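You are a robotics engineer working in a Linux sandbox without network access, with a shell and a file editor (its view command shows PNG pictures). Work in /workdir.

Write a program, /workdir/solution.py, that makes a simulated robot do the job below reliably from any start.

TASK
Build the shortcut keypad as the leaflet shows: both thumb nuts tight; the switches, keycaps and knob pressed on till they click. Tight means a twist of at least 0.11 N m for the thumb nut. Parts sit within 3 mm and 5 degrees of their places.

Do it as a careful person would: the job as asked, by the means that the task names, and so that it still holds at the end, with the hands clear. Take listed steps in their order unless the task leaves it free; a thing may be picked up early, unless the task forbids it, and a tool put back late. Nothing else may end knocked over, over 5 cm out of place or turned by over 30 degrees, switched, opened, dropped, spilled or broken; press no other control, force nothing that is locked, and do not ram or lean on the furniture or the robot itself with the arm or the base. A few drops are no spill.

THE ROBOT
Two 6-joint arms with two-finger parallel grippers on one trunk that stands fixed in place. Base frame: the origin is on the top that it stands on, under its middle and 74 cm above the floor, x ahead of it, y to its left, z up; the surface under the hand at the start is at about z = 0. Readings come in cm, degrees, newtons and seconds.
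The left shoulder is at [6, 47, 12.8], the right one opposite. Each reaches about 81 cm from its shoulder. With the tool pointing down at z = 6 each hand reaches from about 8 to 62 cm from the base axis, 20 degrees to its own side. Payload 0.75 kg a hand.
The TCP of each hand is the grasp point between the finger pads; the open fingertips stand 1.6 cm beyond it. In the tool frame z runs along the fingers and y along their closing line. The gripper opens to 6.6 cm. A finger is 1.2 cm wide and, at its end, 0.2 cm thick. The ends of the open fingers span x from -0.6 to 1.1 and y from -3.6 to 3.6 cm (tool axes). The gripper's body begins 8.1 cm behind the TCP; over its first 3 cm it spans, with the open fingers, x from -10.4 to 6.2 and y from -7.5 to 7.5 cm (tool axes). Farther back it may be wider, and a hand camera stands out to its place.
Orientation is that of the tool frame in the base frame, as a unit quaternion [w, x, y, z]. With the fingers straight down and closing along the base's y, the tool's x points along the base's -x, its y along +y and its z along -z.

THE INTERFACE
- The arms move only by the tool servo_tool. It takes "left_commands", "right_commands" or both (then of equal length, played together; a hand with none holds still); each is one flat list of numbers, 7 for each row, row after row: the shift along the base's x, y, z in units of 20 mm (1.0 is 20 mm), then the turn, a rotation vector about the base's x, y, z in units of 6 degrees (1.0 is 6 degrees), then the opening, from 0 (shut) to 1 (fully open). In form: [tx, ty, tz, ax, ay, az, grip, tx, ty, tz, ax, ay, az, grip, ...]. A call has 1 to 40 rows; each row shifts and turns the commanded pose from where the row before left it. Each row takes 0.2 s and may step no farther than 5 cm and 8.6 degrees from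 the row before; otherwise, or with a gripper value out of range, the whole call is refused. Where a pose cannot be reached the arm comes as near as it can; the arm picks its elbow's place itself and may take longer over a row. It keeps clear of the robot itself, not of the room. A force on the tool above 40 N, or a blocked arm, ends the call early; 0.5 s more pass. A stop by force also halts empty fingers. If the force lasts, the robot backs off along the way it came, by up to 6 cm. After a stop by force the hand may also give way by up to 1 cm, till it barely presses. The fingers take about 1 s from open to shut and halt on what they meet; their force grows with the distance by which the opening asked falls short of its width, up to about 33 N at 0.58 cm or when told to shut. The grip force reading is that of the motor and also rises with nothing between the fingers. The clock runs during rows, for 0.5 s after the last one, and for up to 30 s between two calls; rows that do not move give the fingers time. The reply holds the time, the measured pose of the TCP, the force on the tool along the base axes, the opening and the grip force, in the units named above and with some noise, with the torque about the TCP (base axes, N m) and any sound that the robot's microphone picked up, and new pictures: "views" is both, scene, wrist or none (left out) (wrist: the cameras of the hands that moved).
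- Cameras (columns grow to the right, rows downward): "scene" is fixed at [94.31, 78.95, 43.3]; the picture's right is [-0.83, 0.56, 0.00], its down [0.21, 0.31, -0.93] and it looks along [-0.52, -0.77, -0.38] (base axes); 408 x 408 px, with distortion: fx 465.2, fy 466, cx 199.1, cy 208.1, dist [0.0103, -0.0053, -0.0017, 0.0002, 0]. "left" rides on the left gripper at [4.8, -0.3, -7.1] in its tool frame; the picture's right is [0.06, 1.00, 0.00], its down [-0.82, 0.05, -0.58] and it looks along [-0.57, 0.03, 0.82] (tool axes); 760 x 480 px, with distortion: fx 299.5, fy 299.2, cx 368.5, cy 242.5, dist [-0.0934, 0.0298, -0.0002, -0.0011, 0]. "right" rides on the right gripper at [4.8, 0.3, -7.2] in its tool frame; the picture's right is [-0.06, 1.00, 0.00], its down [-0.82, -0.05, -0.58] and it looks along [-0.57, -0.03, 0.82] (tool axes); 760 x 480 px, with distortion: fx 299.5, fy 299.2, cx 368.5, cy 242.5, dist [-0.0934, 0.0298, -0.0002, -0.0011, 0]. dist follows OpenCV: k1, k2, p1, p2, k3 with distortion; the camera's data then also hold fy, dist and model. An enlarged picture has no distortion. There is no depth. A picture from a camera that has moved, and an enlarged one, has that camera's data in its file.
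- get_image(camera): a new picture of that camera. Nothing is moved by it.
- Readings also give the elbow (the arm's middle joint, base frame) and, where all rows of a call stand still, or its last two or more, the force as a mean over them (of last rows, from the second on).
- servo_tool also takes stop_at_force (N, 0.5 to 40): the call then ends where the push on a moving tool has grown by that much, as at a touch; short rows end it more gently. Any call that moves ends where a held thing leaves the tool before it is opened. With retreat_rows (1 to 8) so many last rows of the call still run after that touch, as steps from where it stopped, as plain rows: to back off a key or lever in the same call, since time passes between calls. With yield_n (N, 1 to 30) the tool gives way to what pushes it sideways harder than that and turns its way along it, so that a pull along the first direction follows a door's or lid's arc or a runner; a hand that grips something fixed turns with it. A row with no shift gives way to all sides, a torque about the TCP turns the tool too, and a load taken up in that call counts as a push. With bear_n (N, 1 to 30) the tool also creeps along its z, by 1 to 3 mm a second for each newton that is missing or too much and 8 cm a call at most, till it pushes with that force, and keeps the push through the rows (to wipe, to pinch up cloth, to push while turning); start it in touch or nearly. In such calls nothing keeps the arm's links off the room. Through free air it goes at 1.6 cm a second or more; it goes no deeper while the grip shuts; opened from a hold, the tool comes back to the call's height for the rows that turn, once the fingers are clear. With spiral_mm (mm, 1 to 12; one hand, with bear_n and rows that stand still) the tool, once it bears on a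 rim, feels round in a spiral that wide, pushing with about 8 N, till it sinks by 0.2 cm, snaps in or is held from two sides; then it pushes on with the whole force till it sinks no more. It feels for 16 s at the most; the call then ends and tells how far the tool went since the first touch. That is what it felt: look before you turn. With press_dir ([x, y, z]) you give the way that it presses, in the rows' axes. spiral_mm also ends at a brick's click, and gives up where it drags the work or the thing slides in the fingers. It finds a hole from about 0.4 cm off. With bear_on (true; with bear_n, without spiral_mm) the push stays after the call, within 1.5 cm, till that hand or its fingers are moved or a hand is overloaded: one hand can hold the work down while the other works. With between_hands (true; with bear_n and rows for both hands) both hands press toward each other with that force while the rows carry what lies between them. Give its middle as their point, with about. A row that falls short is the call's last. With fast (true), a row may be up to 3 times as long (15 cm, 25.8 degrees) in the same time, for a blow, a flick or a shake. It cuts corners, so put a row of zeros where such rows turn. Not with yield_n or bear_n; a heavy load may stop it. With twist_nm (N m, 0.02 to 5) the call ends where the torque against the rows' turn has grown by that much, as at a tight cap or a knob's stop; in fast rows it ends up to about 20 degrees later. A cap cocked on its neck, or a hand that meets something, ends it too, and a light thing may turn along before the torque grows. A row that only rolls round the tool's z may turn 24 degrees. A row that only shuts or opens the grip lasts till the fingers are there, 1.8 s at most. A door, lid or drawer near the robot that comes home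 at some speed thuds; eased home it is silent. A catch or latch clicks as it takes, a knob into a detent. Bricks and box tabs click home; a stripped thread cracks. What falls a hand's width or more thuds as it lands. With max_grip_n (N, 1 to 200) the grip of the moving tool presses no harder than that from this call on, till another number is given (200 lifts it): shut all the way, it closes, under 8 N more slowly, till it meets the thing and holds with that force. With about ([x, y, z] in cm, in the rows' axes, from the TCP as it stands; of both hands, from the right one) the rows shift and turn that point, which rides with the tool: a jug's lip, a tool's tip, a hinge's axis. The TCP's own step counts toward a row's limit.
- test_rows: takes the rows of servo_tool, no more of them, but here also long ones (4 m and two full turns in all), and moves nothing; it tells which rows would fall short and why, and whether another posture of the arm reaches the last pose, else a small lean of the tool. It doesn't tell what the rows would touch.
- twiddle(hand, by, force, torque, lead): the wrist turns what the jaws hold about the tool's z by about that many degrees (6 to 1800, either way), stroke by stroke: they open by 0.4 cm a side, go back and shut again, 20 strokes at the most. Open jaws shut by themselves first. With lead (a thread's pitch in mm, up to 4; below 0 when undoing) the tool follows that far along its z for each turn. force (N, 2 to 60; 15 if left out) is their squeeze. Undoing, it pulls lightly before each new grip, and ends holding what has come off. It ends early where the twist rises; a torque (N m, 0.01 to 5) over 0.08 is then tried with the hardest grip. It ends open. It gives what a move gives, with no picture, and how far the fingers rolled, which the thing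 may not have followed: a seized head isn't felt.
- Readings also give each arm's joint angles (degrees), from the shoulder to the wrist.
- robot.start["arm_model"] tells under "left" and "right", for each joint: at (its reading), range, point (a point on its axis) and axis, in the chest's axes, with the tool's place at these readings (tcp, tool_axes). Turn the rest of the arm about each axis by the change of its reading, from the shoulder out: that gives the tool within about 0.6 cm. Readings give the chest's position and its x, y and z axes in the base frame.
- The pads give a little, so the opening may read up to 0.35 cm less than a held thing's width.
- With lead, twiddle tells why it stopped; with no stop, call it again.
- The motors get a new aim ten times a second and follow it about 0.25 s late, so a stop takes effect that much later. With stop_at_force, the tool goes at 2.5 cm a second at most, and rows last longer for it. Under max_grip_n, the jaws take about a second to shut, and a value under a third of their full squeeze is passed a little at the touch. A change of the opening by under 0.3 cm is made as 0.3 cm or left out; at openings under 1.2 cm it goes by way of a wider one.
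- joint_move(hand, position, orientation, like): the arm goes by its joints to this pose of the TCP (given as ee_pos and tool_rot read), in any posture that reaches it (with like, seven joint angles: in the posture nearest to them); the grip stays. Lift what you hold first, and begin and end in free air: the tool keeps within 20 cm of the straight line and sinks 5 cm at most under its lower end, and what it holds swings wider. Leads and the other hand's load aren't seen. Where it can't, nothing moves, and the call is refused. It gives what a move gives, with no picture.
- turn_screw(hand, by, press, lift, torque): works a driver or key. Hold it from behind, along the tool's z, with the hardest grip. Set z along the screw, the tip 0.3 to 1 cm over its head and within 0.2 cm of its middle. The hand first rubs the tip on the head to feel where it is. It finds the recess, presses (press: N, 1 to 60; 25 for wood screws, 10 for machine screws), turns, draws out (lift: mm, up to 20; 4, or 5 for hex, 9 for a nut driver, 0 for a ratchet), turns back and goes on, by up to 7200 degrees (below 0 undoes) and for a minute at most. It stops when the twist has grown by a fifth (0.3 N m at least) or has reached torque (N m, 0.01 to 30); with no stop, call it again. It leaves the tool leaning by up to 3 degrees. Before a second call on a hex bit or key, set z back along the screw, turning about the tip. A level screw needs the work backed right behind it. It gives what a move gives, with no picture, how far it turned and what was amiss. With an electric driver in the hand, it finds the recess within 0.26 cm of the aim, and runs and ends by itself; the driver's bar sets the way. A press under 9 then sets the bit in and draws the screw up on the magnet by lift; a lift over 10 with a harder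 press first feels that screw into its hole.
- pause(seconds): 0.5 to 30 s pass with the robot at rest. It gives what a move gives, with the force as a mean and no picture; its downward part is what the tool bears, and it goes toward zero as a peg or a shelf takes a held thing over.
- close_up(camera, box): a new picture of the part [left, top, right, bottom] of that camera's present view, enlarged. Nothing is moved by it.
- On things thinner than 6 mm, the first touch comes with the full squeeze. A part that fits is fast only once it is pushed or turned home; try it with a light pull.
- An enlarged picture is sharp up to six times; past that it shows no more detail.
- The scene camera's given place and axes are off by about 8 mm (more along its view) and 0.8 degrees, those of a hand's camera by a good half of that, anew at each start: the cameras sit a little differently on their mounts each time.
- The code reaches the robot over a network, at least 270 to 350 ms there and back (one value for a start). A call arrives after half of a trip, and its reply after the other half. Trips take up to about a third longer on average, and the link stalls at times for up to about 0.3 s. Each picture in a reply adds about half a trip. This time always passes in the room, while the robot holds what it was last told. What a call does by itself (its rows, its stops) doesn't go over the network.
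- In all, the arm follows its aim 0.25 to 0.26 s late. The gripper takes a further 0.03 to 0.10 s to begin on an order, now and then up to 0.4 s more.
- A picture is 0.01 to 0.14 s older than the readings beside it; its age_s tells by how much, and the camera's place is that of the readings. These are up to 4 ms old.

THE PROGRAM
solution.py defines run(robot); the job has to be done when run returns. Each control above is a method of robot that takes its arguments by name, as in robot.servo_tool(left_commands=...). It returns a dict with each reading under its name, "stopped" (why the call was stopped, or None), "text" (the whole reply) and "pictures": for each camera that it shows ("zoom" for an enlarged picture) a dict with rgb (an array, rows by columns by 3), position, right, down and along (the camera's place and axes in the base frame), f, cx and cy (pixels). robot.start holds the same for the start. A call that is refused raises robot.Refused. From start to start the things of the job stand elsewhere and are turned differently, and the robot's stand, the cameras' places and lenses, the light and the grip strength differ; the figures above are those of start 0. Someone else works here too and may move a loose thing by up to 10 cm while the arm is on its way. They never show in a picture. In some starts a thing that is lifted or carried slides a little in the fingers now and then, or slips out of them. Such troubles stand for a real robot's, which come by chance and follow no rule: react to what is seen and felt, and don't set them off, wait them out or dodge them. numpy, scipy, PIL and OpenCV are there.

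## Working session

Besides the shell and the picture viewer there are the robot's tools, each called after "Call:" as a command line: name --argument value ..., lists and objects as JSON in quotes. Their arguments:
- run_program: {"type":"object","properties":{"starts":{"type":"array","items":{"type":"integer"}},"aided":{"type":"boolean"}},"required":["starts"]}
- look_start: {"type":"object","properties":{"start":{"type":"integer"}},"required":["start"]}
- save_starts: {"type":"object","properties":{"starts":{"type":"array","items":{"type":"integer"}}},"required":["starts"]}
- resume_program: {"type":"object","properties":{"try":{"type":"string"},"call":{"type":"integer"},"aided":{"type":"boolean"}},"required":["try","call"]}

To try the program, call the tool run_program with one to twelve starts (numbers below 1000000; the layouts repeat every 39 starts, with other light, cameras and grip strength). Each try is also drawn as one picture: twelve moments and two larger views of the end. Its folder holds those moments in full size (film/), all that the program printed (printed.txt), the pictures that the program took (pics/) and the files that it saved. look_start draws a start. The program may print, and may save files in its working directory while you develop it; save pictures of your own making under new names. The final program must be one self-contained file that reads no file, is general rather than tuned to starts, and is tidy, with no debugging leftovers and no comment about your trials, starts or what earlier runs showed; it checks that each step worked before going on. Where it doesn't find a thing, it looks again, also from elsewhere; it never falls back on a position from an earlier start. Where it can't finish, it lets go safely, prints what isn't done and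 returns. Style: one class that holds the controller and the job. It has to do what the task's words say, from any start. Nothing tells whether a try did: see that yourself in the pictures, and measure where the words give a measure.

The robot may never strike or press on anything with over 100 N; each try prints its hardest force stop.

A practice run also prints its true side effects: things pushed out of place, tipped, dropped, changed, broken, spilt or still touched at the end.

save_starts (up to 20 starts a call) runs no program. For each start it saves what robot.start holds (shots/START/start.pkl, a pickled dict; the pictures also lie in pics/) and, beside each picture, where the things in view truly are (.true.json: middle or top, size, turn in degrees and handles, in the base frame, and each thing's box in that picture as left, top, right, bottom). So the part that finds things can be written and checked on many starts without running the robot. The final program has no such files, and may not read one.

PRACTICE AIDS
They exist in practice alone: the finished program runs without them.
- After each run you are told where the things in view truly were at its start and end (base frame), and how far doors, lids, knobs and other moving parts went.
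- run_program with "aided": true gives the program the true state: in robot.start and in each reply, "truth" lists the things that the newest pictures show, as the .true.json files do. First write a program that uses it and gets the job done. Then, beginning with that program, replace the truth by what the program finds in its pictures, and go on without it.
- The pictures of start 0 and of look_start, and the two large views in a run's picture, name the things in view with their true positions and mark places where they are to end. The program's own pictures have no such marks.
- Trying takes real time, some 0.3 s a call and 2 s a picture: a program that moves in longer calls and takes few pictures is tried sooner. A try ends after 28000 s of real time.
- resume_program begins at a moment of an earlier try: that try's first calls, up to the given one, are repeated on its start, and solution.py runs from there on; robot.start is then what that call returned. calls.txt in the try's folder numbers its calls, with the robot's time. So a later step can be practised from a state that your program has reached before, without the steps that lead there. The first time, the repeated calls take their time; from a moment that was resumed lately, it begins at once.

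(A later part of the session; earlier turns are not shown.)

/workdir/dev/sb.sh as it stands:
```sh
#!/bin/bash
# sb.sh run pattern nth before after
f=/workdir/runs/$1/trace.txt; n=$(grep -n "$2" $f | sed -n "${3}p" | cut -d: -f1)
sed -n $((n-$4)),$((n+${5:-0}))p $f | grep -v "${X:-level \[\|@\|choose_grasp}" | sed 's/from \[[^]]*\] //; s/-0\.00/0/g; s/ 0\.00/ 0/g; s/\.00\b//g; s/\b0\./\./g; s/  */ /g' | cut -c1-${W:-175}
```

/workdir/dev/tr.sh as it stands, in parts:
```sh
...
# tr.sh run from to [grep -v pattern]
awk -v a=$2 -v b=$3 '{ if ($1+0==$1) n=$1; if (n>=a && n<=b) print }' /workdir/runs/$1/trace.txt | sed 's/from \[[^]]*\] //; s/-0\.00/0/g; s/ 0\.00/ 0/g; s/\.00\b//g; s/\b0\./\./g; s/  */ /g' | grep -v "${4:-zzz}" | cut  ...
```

Call:
run_program --starts '[131,136,138,139,142,143,144,145,146,147,148,149]'

```text
start 131: the program ran to its end; ended at 1391 s after 715 calls; force stops 0; side effects: none; picture: runs/045_start131/film.png
truly, at the start (base frame, cm): keypad case middle [52.4, -2.3, 1.6], turned 86.0 degrees; brass weight middle [57.4, -31.7, 0.9], turned 79.0 degrees; keypad board middle [51.5, -30.6, 2.0], turned 79.0 degrees; switch plate middle [44.4, -29.2, 1.5], turned 79.0 degrees; thumb nut middle [55.6, 16.4, 1.1], turned 86.0 degrees; thumb nut middle [56.1, 22.9, 1.1], turned 86.0 degrees; key switch middle [49.6, 16.4, 1.2], turned 86.0 degrees; key switch middle [50.0, 21.3, 1.2], turned 86.0 degrees; key switch middle [50.3, 26.3, 1.2], turned 86.0 degrees; key switch middle [50.7, 31.3, 1.2], turned 86.0 degrees; red keycap middle [44.5, 26.8, 1.0], turned 86.0 degrees; yellow keycap middle [43.8, 16.8, 1.0], turned 86.0 degrees; green keycap middle [44.9, 31.7, 1.0], turned 86.0 degrees; blue keycap middle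 [44.2, 21.8, 1.0], turned 86.0 degrees; volume knob middle [56.6, 29.9, 1.3], turned 86.0 degrees; leaflet middle [21.2, 0.3, 13.3], turned 81.0 degrees
truly, at the end (base frame, cm): keypad case middle [28.7, 30.4, 1.6], turned -2.0 degrees; switch plate middle [28.7, 30.4, 2.0], turned -2.0 degrees; thumb nut middle [20.1, 31.1, 3.0], turned -28.0 degrees; thumb nut middle [37.3, 30.6, 3.0], turned -18.0 degrees; key switch middle [28.1, 30.4, 2.5], turned -2.0 degrees; key switch middle [30.5, 30.3, 2.5], turned -2.0 degrees; red keycap middle [23.3, 30.6, 3.5], turned -2.0 degrees; yellow keycap middle [25.7, 30.5, 3.5], turned -2.0 degrees; green keycap middle [28.1, 30.4, 3.5], turned -2.0 degrees; blue keycap middle [30.5, 30.3, 3.5], turned -2.0 degrees; volume knob middle [33.8, 30.2, 3.3], turned -1.0 degrees; yellow t-shirt middle [33.0, 45.1, 2.8], its own corners (two of the hem, then the upper outer ends) [[29.5, 48.0, 0.2], [35.3, 46.9, 0.1], [41.5, 48.4, 0.1], [28.1, 41.5, 0.1]], the middle of its top edge [37.9, 42.6, 2.3], 20% lying open; keypad board tray middle [50.7, -30.4, 0.7], turned 79.0 degrees; keypad switch tray middle [50.9, 23.8, 0.6], turned 86.0 degrees; leaflet middle [21.2, 0.3, 13.3], turned 81.0 degrees
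Setback with the key switch: the key switch is not where it was expected.
The keypad is built.
mounted 14 cpu 96

start 136: the program ran to its end; ended at 1712 s after 927 calls; force stops 0; side effects: none; picture: runs/045_start136/film.png
truly, at the start (base frame, cm): keypad case middle [51.7, -7.3, 1.6], turned 75.0 degrees; brass weight middle [59.8, -35.3, 0.9], turned 77.0 degrees; keypad board middle [54.0, -34.0, 2.0], turned 77.0 degrees; switch plate middle [47.0, -32.3, 1.5], turned 77.0 degrees; thumb nut middle [57.1, 11.9, 1.1], turned 92.0 degrees; thumb nut middle [56.8, 18.4, 1.1], turned 92.0 degrees; key switch middle [51.1, 11.2, 1.2], turned 92.0 degrees; key switch middle [50.9, 16.2, 1.2], turned 92.0 degrees; key switch middle [50.7, 21.2, 1.2], turned 92.0 degrees; key switch middle [50.4, 26.2, 1.2], turned 92.0 degrees; red keycap middle [44.9, 20.9, 1.0], turned 92.0 degrees; yellow keycap middle [45.3, 10.9, 1.0], turned 92.0 degrees; green keycap middle [44.7, 25.9, 1.0], turned 92.0 degrees; blue keycap middle [45.1, 15.9, 1.0], turned 92.0 degrees; volume knob middle [56.5, 25.4, 1.3], turned 92.0 degrees; leaflet middle [21.4, -8.7, 13.3], turned 86.0 degrees
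truly, at the end (base frame, cm): keypad case middle [37.6, 8.4, 1.6], turned 92.0 degrees; switch plate middle [37.7, 8.4, 2.0], turned 92.0 degrees; thumb nut middle [37.4, -0.2, 3.0], turned 55.0 degrees; thumb nut middle [36.9, 17.0, 3.0], turned 78.0 degrees; key switch middle [37.7, 7.8, 2.5], turned 91.0 degrees; key switch middle [37.8, 5.4, 2.5], turned 91.0 degrees; key switch middle [37.8, 3.0, 2.5], turned 91.0 degrees; key switch middle [37.6, 10.2, 2.5], turned 92.0 degrees; red keycap middle [37.8, 3.0, 3.5], turned 91.0 degrees; yellow keycap middle [37.8, 5.4, 3.5], turned 91.0 degrees; green keycap middle [37.7, 7.8, 3.5], turned 91.0 degrees; blue keycap middle [37.6, 10.2, 3.5], turned 91.0 degrees; volume knob middle [37.5, 13.5, 3.3], turned 93.0 degrees; keypad board tray middle [53.3, -33.7, 0.7], turned 77.0 degrees; keypad switch tray middle [51.6, 18.7, 0.6], turned 92.0 degrees; leaflet middle [21.4, -8.7, 13.3], turned 86.0 degrees
Setback with the switch plate: the right hand was stopped (stopped in row 8 (right hand): the held thing left the tool; the commanded pose is now the measured one).
Setback with the blue keycap: the blue keycap is not where it was expected.
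The keypad is built.
mounted 14 cpu 97

start 138: the program ran to its end; ended at 1498 s after 769 calls; force stops 0; side effects: none; picture: runs/045_start138/film.png
truly, at the start (base frame, cm): keypad case middle [47.1, -6.5, 1.6], turned 112.0 degrees; brass weight middle [51.2, -32.5, 0.9], turned 96.0 degrees; keypad board middle [45.2, -33.2, 2.0], turned 96.0 degrees; switch plate middle [38.1, -34.0, 1.5], turned 96.0 degrees; thumb nut middle [53.3, 11.6, 1.1], turned 87.0 degrees; thumb nut middle [53.6, 18.1, 1.1], turned 87.0 degrees; key switch middle [47.2, 11.4, 1.2], turned 87.0 degrees; key switch middle [47.5, 16.4, 1.2], turned 87.0 degrees; key switch middle [47.8, 21.4, 1.2], turned 87.0 degrees; key switch middle [48.1, 26.4, 1.2], turned 87.0 degrees; red keycap middle [42.0, 21.7, 1.0], turned 87.0 degrees; yellow keycap middle [41.5, 11.7, 1.0], turned 87.0 degrees; green keycap middle [42.3, 26.7, 1.0], turned 87.0 degrees; blue keycap middle [41.7, 16.7, 1.0], turned 87.0 degrees; volume knob middle [54.0, 25.0, 1.3], turned 87.0 degrees; leaflet middle [16.6, -9.0, 13.3], turned 88.0 degrees
truly, at the end (base frame, cm): keypad case middle [31.8, 1.0, 1.6], turned 89.0 degrees; brass weight middle [31.8, 1.0, 1.0], turned 89.0 degrees; switch plate middle [31.8, 1.0, 2.0], turned 89.0 degrees; thumb nut middle [31.1, -7.6, 3.0], turned 70.0 degrees; thumb nut middle [31.4, 9.6, 3.0], turned 77.0 degrees; key switch middle [31.8, 0.4, 2.5], turned 89.0 degrees; key switch middle [31.7, -2.0, 2.5], turned 89.0 degrees; key switch middle [31.7, -4.4, 2.5], turned 89.0 degrees; key switch middle [31.8, 2.8, 2.5], turned 89.0 degrees; red keycap middle [31.7, -4.4, 3.5], turned 89.0 degrees; yellow keycap middle [31.7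, -2.0, 3.5], turned 88.0 degrees; green keycap middle [31.8, 0.4, 3.5], turned 89.0 degrees; blue keycap middle [31.8, 2.8, 3.5], turned 89.0 degrees; volume knob middle [31.8, 6.1, 3.3], turned 88.0 degrees; keypad board tray middle [44.5, -33.3, 0.7], turned 96.0 degrees; yellow t-shirt middle [27.9, 40.2, 3.1], its own corners (two of the hem, then the upper outer ends) [[24.5, 43.0, 0.2], [30.3, 41.9, 0.1], [36.5, 43.4, 0.1], [23.1, 36.5, 0.1]], the middle of its top edge [33.5, 38.6, 2.2], 20% lying open
The keypad is built.
mounted 14 cpu 74

start 139: the program ran to its end; ended at 1534 s after 768 calls; force stops 0; side effects: none; picture: runs/045_start139/film.png
truly, at the start (base frame, cm): keypad case middle [51.1, -6.3, 1.6], turned 83.0 degrees; brass weight middle [55.7, -32.2, 0.9], turned 116.0 degrees; keypad board middle [50.3, -34.8, 2.0], turned 116.0 degrees; switch plate middle [43.9, -38.0, 1.5], turned 116.0 degrees; thumb nut middle [57.3, 12.2, 1.1], turned 94.0 degrees; thumb nut middle [56.8, 18.7, 1.1], turned 94.0 degrees; key switch middle [51.4, 11.2, 1.2], turned 94.0 degrees; key switch middle [51.0, 16.2, 1.2], turned 94.0 degrees; key switch middle [50.6, 21.2, 1.2], turned 94.0 degrees; key switch middle [50.2, 26.2, 1.2], turned 94.0 degrees; red keycap middle [44.8, 20.8, 1.0], turned 94.0 degrees; yellow keycap middle [45.6, 10.8, 1.0], turned 94.0 degrees; green keycap middle [44.4, 25.7, 1.0], turned 94.0 degrees; blue keycap middle [45.2, 15.8, 1.0], turned 94.0 degrees; volume knob middle [56.3, 25.7, 1.3], turned 94.0 degrees; leaflet middle [17.7, -8.3, 13.3], turned 96.0 degrees
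truly, at the end (base frame, cm): keypad case middle [33.6, 1.9, 1.6], turned 93.0 degrees; switch plate middle [33.6, 1.9, 2.0], turned 93.0 degrees; thumb nut middle [33.5, -6.7, 3.0], turned 51.0 degrees; thumb nut middle [32.7, 10.5, 3.0], turned 103.0 degrees; key switch middle [33.6, 3.7, 2.5], turned 92.0 degrees; red keycap middle [33.9, -3.5, 3.5], turned 92.0 degrees; yellow keycap middle [33.8, -1.1, 3.5], turned 93.0 degrees; green keycap middle [33.7, 1.3, 3.5], turned 92.0 degrees; blue keycap middle [33.6, 3.7, 3.5], turned 92.0 degrees; volume knob middle [33.3, 7.0, 3.3], turned 93.0 degrees; yellow t-shirt middle [32.9, 40.2, 3.1], its own corners (two of the hem, then the upper outer ends) [[29.5, 43.0, 0.2], [35.3, 41.9, 0.1], [41.5, 43.4, 0.1], [28.1, 36.5, 0.1]], the middle of its top edge [38.5, 38.6, 2.2], 20% lying open; keypad board tray middle [49.6, -35.2, 0.7], turned 116.0 degrees; keypad switch tray middle [51.6, 18.8, 0.6], turned 94.0 degrees; folded yellow t-shirt middle [49.2, 64.7, 3.5], turned 91.0 degrees; folded yellow t-shirt middle [48.2, 64.3, 1.4], turned 89.0 degrees; shirt tray middle [49.5, 64.2, 0.6], turned 90.0 degrees
Setback with the brass weight: the right hand was stopped (stopped in row 5 (right hand): the held thing left the tool; the commanded pose is now the measured one).
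Setback with the thumb nut: the thumb nut is not where it was expected.
Setback with the green keycap: the left hand was stopped (stopped in row 19 (left hand): the held thing left the tool; the commanded pose is now the measured one).
The keypad is built.
mounted 14 cpu 96

start 142: the program ran to its end; ended at 1567 s after 789 calls; force stops 0; side effects: none; picture: runs/045_start142/film.png
truly, at the start (base frame, cm): keypad case middle [49.4, 8.6, 1.6], turned 99.0 degrees; brass weight middle [59.0, -22.1, 0.9], turned 71.0 degrees; keypad board middle [53.3, -20.1, 2.0], turned 71.0 degrees; switch plate middle [46.5, -17.8, 1.5], turned 71.0 degrees; thumb nut middle [60.3, 27.9, 1.1], turned 97.0 degrees; thumb nut middle [59.4, 34.3, 1.1], turned 97.0 degrees; key switch middle [54.4, 26.6, 1.2], turned 97.0 degrees; key switch middle [53.7, 31.6, 1.2], turned 97.0 degrees; key switch middle [53.1, 36.6, 1.2], turned 97.0 degrees; key switch middle [52.5, 41.5, 1.2], turned 97.0 degrees; red keycap middle [47.4, 35.8, 1.0], turned 97.0 degrees; yellow keycap middle [48.6, 25.9, 1.0], turned 97.0 degrees; green keycap middle [46.7, 40.8, 1.0], turned 97.0 degrees; blue keycap middle [48.0, 30.9, 1.0], turned 97.0 degrees; volume knob middle [58.6, 41.3, 1.3], turned 97.0 degrees; leaflet middle [21.0, 8.4, 13.3], turned 96.0 degrees
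truly, at the end (base frame, cm): keypad case middle [39.3, 16.3, 1.6], turned 95.0 degrees; switch plate middle [39.3, 16.2, 2.0], turned 95.0 degrees; thumb nut middle [39.6, 7.7, 3.0], turned 85.0 degrees; thumb nut middle [38.0, 24.8, 3.0], turned 79.0 degrees; key switch middle [39.3, 15.6, 2.5], turned 95.0 degrees; key switch middle [39.6, 13.2, 2.5], turned 95.0 degrees; key switch middle [39.8, 10.9, 2.5], turned 95.0 degrees; key switch middle [39.1, 18.0, 2.5], turned 95.0 degrees; red keycap middle [39.8, 10.9, 3.5], turned 95.0 degrees; yellow keycap middle [39.6, 13.3, 3.5], turned 95.0 degrees; green keycap middle [39.3, 15.6, 3.5], turned 95.0 degrees; blue keycap middle [39.1, 18.0, 3.5], turned -175.0 degrees; volume knob middle [38.8, 21.3, 3.3], turned 96.0 degrees; keypad switch tray middle [54.2, 34.2, 0.6], turned 97.0 degrees; keypad board tray middle [52.5, -19.8, 0.7], turned 71.0 degrees; yellow t-shirt middle [32.9, 55.2, 3.1], its own corners (two of the hem, then the upper outer ends) [[29.5, 58.0, 0.2], [35.3, 56.9, 0.1], [41.5, 58.4, 0.1], [28.1, 51.5, 0.1]], the middle of its top edge [38.5, 53.6, 2.2], 20% lying open
Setback with the blue keycap: the left hand was stopped (stopped in row 7 (left hand): the held thing left the tool; the commanded pose is now the measured one).
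The keypad is built.
mounted 14 cpu 88

start 143: the program ran to its end; ended at 1519 s after 767 calls; force stops 0; side effects: none; picture: runs/045_start143/film.png
truly, at the start (base frame, cm): keypad case middle [50.6, -6.8, 1.6], turned 97.0 degrees; brass weight middle [58.8, -31.4, 0.9], turned 93.0 degrees; keypad board middle [52.8, -31.7, 2.0], turned 93.0 degrees; switch plate middle [45.6, -32.0, 1.5], turned 93.0 degrees; thumb nut middle [58.3, 11.1, 1.1], turned 83.0 degrees; thumb nut middle [59.0, 17.6, 1.1], turned 83.0 degrees; key switch middle [52.3, 11.3, 1.2], turned 83.0 degrees; key switch middle [52.8, 16.3, 1.2], turned 83.0 degrees; key switch middle [53.4, 21.2, 1.2], turned 83.0 degrees; key switch middle [54.0, 26.2, 1.2], turned 83.0 degrees; red keycap middle [47.6, 21.9, 1.0], turned 83.0 degrees; yellow keycap middle [46.5, 12.0, 1.0], turned 83.0 degrees; green keycap middle [48.2, 26.9, 1.0], turned 83.0 degrees; blue keycap middle [47.1, 16.9, 1.0], turned 83.0 degrees; volume knob middle [59.8, 24.5, 1.3], turned 83.0 degrees; leaflet middle [21.5, -8.8, 13.3], turned 97.0 degrees
truly, at the end (base frame, cm): keypad case middle [35.3, 10.3, 1.6], turned 97.0 degrees; switch plate middle [35.3, 10.3, 2.0], turned 98.0 degrees; thumb nut middle [35.9, 1.7, 3.0], turned -6.0 degrees; thumb nut middle [33.7, 18.8, 3.0], turned 57.0 degrees; key switch middle [35.4, 9.7, 2.5], turned 98.0 degrees; key switch middle [35.7, 7.3, 2.5], turned 98.0 degrees; key switch middle [36.0, 4.9, 2.5], turned 98.0 degrees; key switch middle [35.1, 12.0, 2.5], turned 98.0 degrees; red keycap middle [36.0, 4.9, 3.5], turned 98.0 degrees; yellow keycap middle [35.7, 7.3, 3.5], turned 97.0 degrees; green keycap middle [35.4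, 9.7, 3.5], turned 98.0 degrees; blue keycap middle [35.1, 12.0, 3.5], turned 8.0 degrees; volume knob middle [34.6, 15.3, 3.3], turned -5.0 degrees; yellow t-shirt middle [32.9, 40.2, 3.1], its own corners (two of the hem, then the upper outer ends) [[29.5, 43.0, 0.2], [35.3, 41.9, 0.1], [41.5, 43.4, 0.1], [28.1, 36.5, 0.1]], the middle of its top edge [38.5, 38.6, 2.2], 20% lying open; keypad board tray middle [52.0, -31.7, 0.7], turned 93.0 degrees; keypad switch tray middle [53.9, 18.7, 0.6], turned 83.0 degrees
Setback with the blue keycap: the blue keycap is not where it was expected.
The keypad is built.
mounted 14 cpu 83

start 144: the program ran to its end; ended at 1411 s after 717 calls; force stops 0; side effects: none; picture: runs/045_start144/film.png
truly, at the start (base frame, cm): keypad case middle [51.1, 2.9, 1.6], turned 93.0 degrees; brass weight middle [57.4, -23.5, 0.9], turned 82.0 degrees; keypad board middle [51.4, -22.6, 2.0], turned 82.0 degrees; switch plate middle [44.3, -21.6, 1.5], turned 82.0 degrees; thumb nut middle [57.3, 22.6, 1.1], turned 91.0 degrees; thumb nut middle [57.2, 29.1, 1.1], turned 91.0 degrees; key switch middle [51.3, 22.0, 1.2], turned 91.0 degrees; key switch middle [51.2, 27.0, 1.2], turned 91.0 degrees; key switch middle [51.1, 32.0, 1.2], turned 91.0 degrees; key switch middle [51.0, 37.0, 1.2], turned 91.0 degrees; red keycap middle [45.3, 31.9, 1.0], turned 91.0 degrees; yellow keycap middle [45.5, 21.9, 1.0], turned 91.0 degrees; green keycap middle [45.2, 36.9, 1.0], turned 91.0 degrees; blue keycap middle [45.4, 26.9, 1.0], turned 91.0 degrees; volume knob middle [57.0, 36.1, 1.3], turned 91.0 degrees; leaflet middle [19.0, 0.9, 13.3], turned 99.0 degrees
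truly, at the end (base frame, cm): keypad case middle [37.5, 3.5, 1.6], turned 87.0 degrees; switch plate middle [37.6, 3.5, 2.0], turned 87.0 degrees; thumb nut middle [36.6, -5.1, 3.0], turned 74.0 degrees; thumb nut middle [37.5, 12.1, 3.0], turned 71.0 degrees; key switch middle [37.7, 5.3, 2.5], turned 87.0 degrees; red keycap middle [37.2, -1.9, 3.5], turned 86.0 degrees; yellow keycap middle [37.4, 0.5, 3.5], turned 87.0 degrees; green keycap middle [37.5, 2.9, 3.5], turned 86.0 degrees; blue keycap middle [37.7, 5.3, 3.5], turned 87.0 degrees; volume knob middle [37.9, 8.6, 3.3], turned 87.0 degrees; keypad switch tray middle [52.0, 29.5, 0.6], turned 91.0 degrees; yellow t-shirt middle [32.9, 50.2, 3.1], its own corners (two of the hem, then the upper outer ends) [[29.5, 53.0, 0.2], [35.3, 51.9, 0.1], [41.5, 53.4, 0.1], [28.1, 46.5, 0.1]], the middle of its top edge [38.5, 48.6, 2.2], 20% lying open; keypad board tray middle [50.7, -22.5, 0.7], turned 82.0 degrees; leaflet middle [19.0, 0.9, 13.3], turned 99.0 degrees
The keypad is built.
mounted 14 cpu 75

start 145: the program ran to its end; ended at 1621 s after 859 calls; force stops 0; side effects: none; picture: runs/045_start145/film.png
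truly, at the start (base frame, cm): keypad case middle [51.0, 7.6, 1.6], turned 87.0 degrees; brass weight middle [55.9, -19.8, 0.9], turned 82.0 degrees; keypad board middle [49.9, -18.9, 2.0], turned 82.0 degrees; switch plate middle [42.8, -17.9, 1.5], turned 82.0 degrees; thumb nut middle [56.7, 27.0, 1.1], turned 90.0 degrees; thumb nut middle [56.7, 33.5, 1.1], turned 90.0 degrees; key switch middle [50.7, 26.5, 1.2], turned 90.0 degrees; key switch middle [50.7, 31.5, 1.2], turned 90.0 degrees; key switch middle [50.7, 36.5, 1.2], turned 90.0 degrees; key switch middle [50.7, 41.5, 1.2], turned 90.0 degrees; red keycap middle [44.9, 36.5, 1.0], turned 90.0 degrees; yellow keycap middle [44.9, 26.5, 1.0], turned 90.0 degrees; green keycap middle [44.9, 41.5, 1.0], turned 90.0 degrees; blue keycap middle [44.9, 31.5, 1.0], turned 90.0 degrees; volume knob middle [56.7, 40.5, 1.3], turned 90.0 degrees; leaflet middle [23.2, 6.6, 13.3], turned 92.0 degrees
truly, at the end (base frame, cm): keypad case middle [41.1, 9.0, 1.6], turned 92.0 degrees; switch plate middle [41.2, 9.0, 2.0], turned 92.0 degrees; thumb nut middle [40.9, 0.4, 3.0], turned 81.0 degrees; thumb nut middle [40.3, 17.6, 3.0], turned 74.0 degrees; key switch middle [41.2, 8.4, 2.5], turned 92.0 degrees; key switch middle [41.1, 10.8, 2.5], turned 92.0 degrees; red keycap middle [41.4, 3.6, 3.5], turned 92.0 degrees; yellow keycap middle [41.3, 6.0, 3.5], turned 92.0 degrees; green keycap middle [41.2, 8.4, 3.5], turned 92.0 degrees; blue keycap middle [41.1, 10.8, 3.6], turned 92.0 degrees; volume knob middle [41.0, 14.0, 3.3], turned 92.0 degrees; keypad switch tray middle [51.5, 34.0, 0.6], turned 90.0 degrees; keypad board tray middle [49.2, -18.8, 0.7], turned 82.0 degrees; leaflet middle [23.0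, 6.6, 13.3], turned 92.0 degrees
Setback with the switch plate: the switch plate does not go onto its seat.
Setback with the thumb nut: the thumb nut is not where it was expected.
The keypad is built.
mounted 14 cpu 94

start 146: the program ran to its end; ended at 1530 s after 774 calls; force stops 0; side effects: none; picture: runs/045_start146/film.png
truly, at the start (base frame, cm): keypad case middle [50.7, 2.5, 1.6], turned 64.0 degrees; brass weight middle [55.7, -26.0, 0.9], turned 76.0 degrees; keypad board middle [49.9, -24.6, 2.0], turned 76.0 degrees; switch plate middle [42.9, -22.8, 1.5], turned 76.0 degrees; thumb nut middle [57.7, 21.3, 1.1], turned 87.0 degrees; thumb nut middle [58.1, 27.8, 1.1], turned 87.0 degrees; key switch middle [51.7, 21.1, 1.2], turned 87.0 degrees; key switch middle [52.0, 26.1, 1.2], turned 87.0 degrees; key switch middle [52.3, 31.1, 1.2], turned 87.0 degrees; key switch middle [52.5, 36.1, 1.2], turned 87.0 degrees; red keycap middle [46.5, 31.4, 1.0], turned 87.0 degrees; yellow keycap middle [45.9, 21.4, 1.0], turned 87.0 degrees; green keycap middle [46.7, 36.4, 1.0], turned 87.0 degrees; blue keycap middle [46.2, 26.4, 1.0], turned 87.0 degrees; volume knob middle [58.5, 34.8, 1.3], turned 87.0 degrees; leaflet middle [20.3, 2.9, 13.3], turned 84.0 degrees
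truly, at the end (base frame, cm): keypad case middle [36.1, 5.9, 1.6], turned 83.0 degrees; switch plate middle [36.1, 5.9, 2.0], turned 83.0 degrees; thumb nut middle [34.6, -2.5, 3.0], turned 71.0 degrees; thumb nut middle [36.6, 14.5, 3.0], turned 71.0 degrees; key switch middle [36.4, 7.7, 2.5], turned 83.0 degrees; red keycap middle [35.5, 0.6, 3.5], turned 83.0 degrees; yellow keycap middle [35.8, 3.0, 3.5], turned 83.0 degrees; green keycap middle [36.1, 5.3, 3.5], turned 83.0 degrees; blue keycap middle [36.4, 7.7, 3.5], turned 83.0 degrees; volume knob middle [36.7, 11.0, 3.3], turned 83.0 degrees; keypad switch tray middle [52.9, 28.6, 0.6], turned 87.0 degrees; keypad board tray middle [48.9, -24.3, 0.7], turned 76.0 degrees; yellow t-shirt middle [32.9, 50.2, 3.1], its own corners (two of the hem, then the upper outer ends) [[29.5, 53.0, 0.2], [35.3, 51.9, 0.1], [41.5, 53.4, 0.1], [28.1, 46.5, 0.1]], the middle of its top edge [38.5, 48.6, 2.2], 20% lying open; leaflet middle [20.3, 2.9, 13.3], turned 84.0 degrees
Setback with the key switch: the key switch is not where it was expected.
Setback with the knob: the knob does not go onto its seat.
The keypad is built.
mounted 14 cpu 120

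start 147: the program ran to its end; ended at 1433 s after 768 calls; force stops 0; side effects: none; picture: runs/045_start147/film.png
truly, at the start (base frame, cm): keypad case middle [52.0, -7.9, 1.6], turned 102.0 degrees; brass weight middle [58.3, -36.5, 0.9], turned 83.0 degrees; keypad board middle [52.3, -35.8, 2.0], turned 83.0 degrees; switch plate middle [45.2, -35.0, 1.5], turned 83.0 degrees; thumb nut middle [56.3, 12.2, 1.1], turned 88.0 degrees; thumb nut middle [56.6, 18.7, 1.1], turned 88.0 degrees; key switch middle [50.3, 11.9, 1.2], turned 88.0 degrees; key switch middle [50.5, 16.9, 1.2], turned 88.0 degrees; key switch middle [50.7, 21.9, 1.2], turned 88.0 degrees; key switch middle [50.8, 26.9, 1.2], turned 88.0 degrees; red keycap middle [44.9, 22.1, 1.0], turned 88.0 degrees; yellow keycap middle [44.5, 12.1, 1.0], turned 88.0 degrees; green keycap middle [45.0, 27.1, 1.0], turned 88.0 degrees; blue keycap middle [44.7, 17.1, 1.0], turned 88.0 degrees; volume knob middle [56.8, 25.7, 1.3], turned 88.0 degrees; leaflet middle [17.7, -8.0, 13.3], turned 91.0 degrees
truly, at the end (base frame, cm): keypad case middle [32.9, 2.9, 1.6], turned 84.0 degrees; switch plate middle [32.9, 2.9, 2.0], turned 84.0 degrees; thumb nut middle [31.6, -5.7, 3.0], turned 45.0 degrees; thumb nut middle [33.3, 11.5, 3.0], turned 68.0 degrees; key switch middle [32.8, 2.3, 2.5], turned 84.0 degrees; key switch middle [33.1, 4.7, 2.5], turned 84.0 degrees; red keycap middle [32.4, -2.5, 3.5], turned 84.0 degrees; yellow keycap middle [32.6, -0.1, 3.5], turned 84.0 degrees; green keycap middle [32.8, 2.3, 3.5], turned 83.0 degrees; blue keycap middle [33.1, 4.7, 3.5], turned 84.0 degrees; volume knob middle [33.4, 7.9, 3.3], turned 84.0 degrees; yellow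 t-shirt middle [32.9, 40.2, 3.1], its own corners (two of the hem, then the upper outer ends) [[29.5, 43.0, 0.2], [35.3, 41.9, 0.1], [41.5, 43.4, 0.1], [28.1, 36.5, 0.1]], the middle of its top edge [38.5, 38.6, 2.2], 20% lying open; keypad board tray middle [51.6, -35.7, 0.7], turned 83.0 degrees; keypad switch tray middle [51.4, 19.4, 0.6], turned 88.0 degrees; leaflet middle [17.7, -8.0, 13.3], turned 91.0 degrees
The keypad is built.
mounted 14 cpu 63

start 148: the program ran to its end; ended at 1622 s after 847 calls; force stops 0; side effects: none; picture: runs/045_start148/film.png
truly, at the start (base frame, cm): keypad case middle [50.2, -8.8, 1.6], turned 69.0 degrees; brass weight middle [57.0, -34.7, 0.9], turned 93.0 degrees; keypad board middle [51.0, -35.0, 2.0], turned 93.0 degrees; switch plate middle [43.9, -35.4, 1.5], turned 93.0 degrees; thumb nut middle [55.1, 11.7, 1.1], turned 85.0 degrees; thumb nut middle [55.6, 18.2, 1.1], turned 85.0 degrees; key switch middle [49.1, 11.7, 1.2], turned 85.0 degrees; key switch middle [49.5, 16.7, 1.2], turned 85.0 degrees; key switch middle [49.9, 21.7, 1.2], turned 85.0 degrees; key switch middle [50.3, 26.6, 1.2], turned 85.0 degrees; red keycap middle [44.1, 22.1, 1.0], turned 85.0 degrees; yellow keycap middle [43.3, 12.2, 1.0], turned 85.0 degrees; green keycap middle [44.5, 27.1, 1.0], turned 85.0 degrees; blue keycap middle [43.7, 17.2, 1.0], turned 85.0 degrees; volume knob middle [56.2, 25.1, 1.3], turned 85.0 degrees; leaflet middle [21.8, -10.1, 13.3], turned 99.0 degrees
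truly, at the end (base frame, cm): keypad case middle [34.0, 9.4, 1.6], turned 100.0 degrees; switch plate middle [34.0, 9.4, 2.0], turned 100.0 degrees; thumb nut middle [35.0, 0.9, 3.0], turned 86.0 degrees; thumb nut middle [32.0, 17.8, 3.0], turned 87.0 degrees; key switch middle [33.7, 11.2, 2.5], turned 99.0 degrees; key switch middle [34.5, 6.4, 2.5], turned 100.0 degrees; key switch middle [34.9, 4.1, 2.5], turned 100.0 degrees; key switch middle [34.1, 8.8, 2.5], turned 100.0 degrees; red keycap middle [34.9, 4.1, 3.5], turned 100.0 degrees; yellow keycap middle [34.5, 6.4, 3.5], turned 99.0 degrees; green keycap middle [34.1, 8.8, 3.5], turned 100.0 degrees; blue keycap middle [33.7, 11.2, 3.5], turned 99.0 degrees; volume knob middle [33.1, 14.5, 3.3], turned 99.0 degrees; yellow t-shirt middle [32.9, 40.2, 3.1], its own corners (two of the hem, then the upper outer ends) [[29.5, 43.0, 0.2], [35.3, 41.9, 0.1], [41.5, 43.4, 0.1], [28.1, 36.5, 0.1]], the middle of its top edge [38.5, 38.6, 2.2], 20% lying open; keypad board tray middle [50.2, -35.1, 0.7], turned 93.0 degrees; keypad switch tray middle [50.5, 19.1, 0.6], turned 85.0 degrees
Setback with the thumb nut: the thumb nut is not where it was expected.
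The keypad is built.
mounted 14 cpu 82

start 149: the program ran to its end; ended at 1310 s after 695 calls; force stops 0; side effects: none; picture: runs/045_start149/film.png
truly, at the start (base frame, cm): keypad case middle [50.9, 1.2, 1.6], turned 82.0 degrees; brass weight middle [56.7, -27.3, 0.9], turned 76.0 degrees; keypad board middle [50.8, -25.8, 2.0], turned 76.0 degrees; switch plate middle [43.9, -24.1, 1.5], turned 76.0 degrees; thumb nut middle [56.7, 22.0, 1.1], turned 90.0 degrees; thumb nut middle [56.7, 28.5, 1.1], turned 90.0 degrees; key switch middle [50.7, 21.5, 1.2], turned 90.0 degrees; key switch middle [50.7, 26.5, 1.2], turned 90.0 degrees; key switch middle [50.7, 31.5, 1.2], turned 90.0 degrees; key switch middle [50.7, 36.5, 1.2], turned 90.0 degrees; red keycap middle [44.9, 31.5, 1.0], turned 90.0 degrees; yellow keycap middle [44.9, 21.5, 1.0], turned 90.0 degrees; green keycap middle [44.9, 36.5, 1.0], turned 90.0 degrees; blue keycap middle [44.9, 26.5, 1.0], turned 90.0 degrees; volume knob middle [56.7, 35.5, 1.3], turned 90.0 degrees; leaflet middle [20.4, 5.5, 13.3], turned 96.0 degrees
truly, at the end (base frame, cm): keypad case middle [38.4, 4.5, 1.6], turned 81.0 degrees; switch plate middle [38.4, 4.5, 2.0], turned 81.0 degrees; thumb nut middle [36.7, -3.9, 3.0], turned 71.0 degrees; thumb nut middle [39.2, 13.1, 3.0], turned 62.0 degrees; key switch middle [38.7, 6.3, 2.5], turned 81.0 degrees; red keycap middle [37.6, -0.8, 3.5], turned 81.0 degrees; yellow keycap middle [38.0, 1.6, 3.5], turned 81.0 degrees; green keycap middle [38.4, 3.9, 3.5], turned 81.0 degrees; blue keycap middle [38.7, 6.3, 3.5], turned 81.0 degrees; volume knob middle [39.2, 9.5, 3.3], turned 82.0 degrees; keypad switch tray middle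 [51.5, 29.0, 0.6], turned 90.0 degrees; keypad board tray middle [50.1, -25.6, 0.7], turned 76.0 degrees; leaflet middle [20.4, 5.5, 13.3], turned 96.0 degrees
The keypad is built.
mounted 14 cpu 62
```

```bash
cd /workdir; cp -r src dev/src_045; grep -ho "'heard': '[^']*'" runs/045_start*/trace.txt | sort | uniq -c
for s in 131 136 139 143 145 146 148; do echo "-- $s"; awk '/ pick /{p=$0} /not where it was expected/{print p; f=1} f&&/spot_part.*-> \[/{print; f=0}' runs/045_start$s/trace.txt | sed 's/-0\.00/0/g; s/ 0\.00/ 0/g; s/  */ /g' | cut -c1-130; done
for f in runs/045_start*/trace.txt; do echo -n "${f:14:3}: "; awk '/> roll/{for(i=1;i<=NF;i++) if($i=="twist"){a=b; b=$(i+1)}} /is_seated .* nut .* 2.30 /{printf "%s,%s  ",a,b}' $f; echo -n " snaps $(grep -c "snap" $f)"; echo -n "  maxF "; grep -o "F \[[^]]*\]" $f | tr -d 'F[],' | awk '{m=sqrt($1^2+$2^2+$3^2); if(m>x)x=m} END{print x}'; done
```

```text
      1 'heard': 'pop'
    108 'heard': 'snap'
-- 131
 479 934.4 pick left switch [49.68 16.36 0.45 0 0 85.51] [0.33 0 2.15 0 0 0]
 484 944.9 spot_part view switch [49.68 16.36 0.20] 22 -> [56.14 14.87 0.45 0 0 87.98]
-- 136
 827 1537.6 pick left blue [45.26 16.11 0.45 0 0 93.00] [0.33 0 1.85 0 0 0]
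 835 1551.8 spot_part view blue [45.26 16.11 0.20] 22 -> [47.29 10.16 0.45 0 0 94.53]
-- 139
 144 334.1 pick left nut [56.94 19.49 0.45 0 0 94.69] [0.98 0 1.90 0 25.00 0]
 149 346.2 spot_part view nut [56.94 19.49 0.20] 22 -> [54.03 23.14 0.45 0 0 95.58]
-- 143
 679 1334.2 pick left blue [47.10 16.65 0.45 0 0 82.14] [0.33 0 1.85 0 0 0]
 684 1346.1 spot_part view blue [47.10 16.65 0.20] 22 -> [55.01 11.87 0.45 0 0 84.52]
-- 145
 234 497.0 pick left nut [56.73 33.49 0.45 0 0 90.04] [0.33 0 2.02 0 0 0]
 239 506.9 spot_part view nut [56.73 33.49 0.20] 22 -> [59.60 34.86 0.45 0 0 90.04]
-- 146
 401 812.3 pick left switch [52.36 31.04 0.45 0 0 87.41] [0.66 0 2.13 0 12.00 0]
 406 822.4 spot_part view switch [52.36 31.04 0.20] 22 -> [52.57 35.90 0.45 0 0 85.90]
-- 148
 328 662.9 pick left nut [55.07 11.57 0.45 0 0 115.31] [0.98 0 1.90 0 25.00 0]
 333 675.5 spot_part view nut [55.07 11.57 0.20] 22 -> [55.84 19.32 0.45 0 0 84.81]
131: 0.237,0.345  0.093,0.291   snaps 9  maxF 26.4123
136: 0.217,0.287  0.126,0.299   snaps 9  maxF 23.5866
138: 0.062,0.311  0.234,0.305   snaps 9  maxF 22.4219
139: 0.239,0.246  0.223,0.284   snaps 9  maxF 22.7794
142: 0.005,0.311  0.225,0.280   snaps 9  maxF 23.7899
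143: 0.204,0.260  0.219,0.256   snaps 9  maxF 23.7202
144: -0.053,0.285  0.125,0.287   snaps 9  maxF 22.4192
145: 0.230,0.299  0.218,0.229   snaps 9  maxF 20.9895
146: 0.230,0.270  0.193,0.310   snaps 9  maxF 21.6569
147: 0.029,0.320  -0.042,0.278   snaps 9  maxF 23.5306
148: 0.231,0.254  0.123,0.336   snaps 9  maxF 22.8002
149: 0.245,0.342  0.215,0.282   snaps 9  maxF 24.8747
```

```bash
cd /workdir; X='level \[\|@\|choose_grasp' dev/sb.sh 045_start145 "Setback with the switch plate" 1 84 0 | grep -v "> st" | awk 'NR<22 || NR>58' | cut -c1-150; echo; X='level \[\|@\|choose_grasp' dev/sb.sh 045_start136 "Setback with the switch plate" 1 8 8 | cut -c1-150
```

```text
 92 218.9 > mv r [42.77 -18.89 2.11 24.71 -3.83 -98.81] err [.01 .03 .05 .32 -.14 -.17] F [1.6, -.4, 3.8] sp 9.7
 93 220.9 clasp plate 5.3 F [-1.3, 1.0, 4.0]
 94 223.5 > mv r [42.77 -18.89 6.61 24.71 -3.83 -98.81] err [.04 .05 .52 .30 -.66 -.04] F [-2.3, -.2, -2.1] sp 12.4 load z 6.22
 95 223.5 . held plate True share .97 n 279 moved [.08 .01 .02 -.15 -.07 .32] at [42.97 -17.83 6.24 .18 -.79 81.29] 
 96 227.8 > mv r [43.82 3.91 6.39 24.44 -5.70 -103.47] err [-.06 -.05 -.46 -.43 .25 .13] F [-7.7, -8.9, -3.5] sp 2.3 load z 5.03
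 97 227.8 . held plate True share .92 n 266 moved [-.01 -.01 .01 .29 -.09 -.02] at [43.98 4.83 5.04 -.28 .51 76.82] 
 97 227.8 . fit case+board [39.87 5.60 -.37 .36 .42 76.61] share .92 n 161 
 98 231.5 > mv r [43.57 3.66 4.38 24.28 -5.97 -103.48] err [-.02 .03 -.35 .03 -.07 -.13] F [7.4, 8.7, .7] sp 3.1 load z 3.16
 99 231.5 . held plate True share .92 n 264 moved [0 0 0 .11 .02 .02] at [43.79 4.67 3.16 .04 .04 76.50] 
 99 231.5 . fit case+board [39.63 5.31 -.16 .52 .14 76.17] share .76 n 145 
 100 237.9 > mv r [35.52 5.25 4.38 24.23 -6.27 -103.92] err [.24 -.03 .41 .51 -.36 -.08] F [4.3, 6.1, .9] sp .4 load z 3.92
 101 237.9 . held plate True share .90 n 262 moved [-.03 -.01 .01 -.05 5.43 .13] at [36.01 6.18 3.93 -4.77 .89 76.20] 
 101 237.9 . fit case+board [40.10 5.85 .81 .45 -1.29 76.65] share .76 n 116 
 102 243.5 > mv r [39.57 4.52 5.38 29.53 -7.47 -103.83] err [-.18 -.11 -.47 -.47 .48 .12] F [-5.4, -5.6, -2.6] sp 2.9 load z 4.12
 103 243.5 . held plate True share .85 n 248 moved [0 .01 0 -.19 .20 .01] at [39.64 5.43 4.12 -.71 .35 76.54] 
 103 243.5 lower_on right [0 0 0 0 0 0] 8.60
 108 254.3 > mv r [39.57 4.52 3.33 29.76 -7.35 -103.89] err [.15 .15 .43 .54 -.64 .16] F [3.3, 2.9, 8.8] sp 3.0 load z 2.99
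 109 256.2 > mv r [39.57 4.52 4.98 29.76 -7.35 -103.89] err [-.01 -.06 -.27 -.06 -.02 -.03] F [-2.3, -3.1, -1.7] sp 3.0 load z 3.93
 110 256.2 . held plate True share .85 n 248 moved [-.01 0 0 .04 1.85 -.02] at [39.81 5.47 3.93 -1.85 .46 76.36] 
 116 269.1 > mv r [39.57 4.51 3.29 31.56 -7.81 -103.87] err [.08 .07 .44 .46 -.40 -.28] F [.9, 1.9, 7.0] sp 3.1 load z 3
 117 271.4 > mv r [39.57 4.51 4.94 31.56 -7.81 -103.87] err [0 -.13 -.12 -.16 -.14 -.05] F [-4.6, -6.9, -2.6] sp 3.1 load z 4.08
 189 398.4 > mv r [39.30 4.35 3.29 46.66 -11.33 -103.46] err [.07 .03 .62 .58 .10 -.12] F [-1.2, -3.0, 8.7] sp 2.1 load z 3.18
 190 400.4 > mv r [39.30 4.35 4.94 46.66 -11.33 -103.46] err [.08 .01 -.08 .04 .12 -.05] F [3.3, 4.0, -2.1] sp 3.2 load z 4.12
 191 400.4 . held plate True share .86 n 251 moved [0 0 0 -.01 .13 0] at [39.66 5.52 4.11 -.09 .15 76.36] 
 194 407.1 > mv r [39.75 4.24 3.29 46.79 -11.35 -103.46] err [.03 .06 .65 .71 -.12 -.22] F [-.9, -2.8, 7.3] sp 2.7 load z 3.21
 195 409.1 > mv r [39.75 4.24 4.94 46.79 -11.35 -103.46] err [-.05 .07 .02 .13 -.04 .14] F [2.6, 2.1, -1.3] sp 3.8 load z 4.22
 196 409.1 . held plate True share .85 n 251 moved [-.01 0 0 .01 .50 .01] at [39.97 5.46 4.22 -.35 .08 76.56] 
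Setback with the switch plate: the switch plate does not go onto its seat.

 90 203.2 . fit plate [47.60 -32.37 1.20 -.02 -.03 74.62] share 1 n 315 
 91 205.8 > st r [47.34 -33.31 3.51 24.10 -6.63 -105.38] True (-.7 -.5 -.1 -.2) F [-2.6, -.4, -2.3] sp 17.5
 92 207.8 > mv r [47.34 -33.31 2.11 24.10 -6.63 -105.38] err [0 0 -.03 -.06 .25 -.14] F [-.3, -1.5, 3.2] sp 17.5
 92 207.8 > st r [47.34 -33.31 2.11 24.10 -6.63 -105.38] True F [-.3, -1.5, 3.2] sp 17.5
 93 209.7 clasp plate 5.32 F [-3.6, -1.1, 3.4]
 94 212.2 > mv r [47.34 -33.31 6.61 24.10 -6.63 -105.38] err [-.05 -.02 .12 -.03 -.20 .01] F [3.3, 1.1, -.8] sp 17.5 load z 5.85
 95 212.2 . held plate True share .91 n 292 moved [.04 0 -.68 -.03 .14 -.35] at [47.54 -32.42 5.17 -.27 -.10 74.49] 
 ! 96 servo_tool 215.6 stopped in row 8 (right hand): the held thing left the tool; the commanded pose is now the measured one {'stopped in row 8 (rig
Setback with the switch plate: the right hand was stopped (stopped in row 8 (right hand): the held thing left the tool; the commanded pose is now the 
 96 215.6 recover
 96 215.6 release right 2
 98 219.8 > mv r [52.68 -18.05 8.45 24.11 -6.75 -105.47] err [.14 .12 .72 .68 -.74 -.52] F [.4, .5, -1.9] sp 8.4
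 99 221.9 > mv r [52.82 -17.93 10 24.73 -7.68 -105.88] err [.14 .14 .14 .16 -.07 .24] F [-1.6, -.5, -2.1] sp 8.2
 99 221.9 bring_case 0
 99 221.9 lay_in plate
 99 221.9 find_part right plate
 100 225.3 > mv r [54.24 -15.38 16.39 16.38 -11.47 -125] err [.16 -.02 -.01 -.26 .15 .13] F [-1.0, -1.6, -2.2] sp 3.3
```

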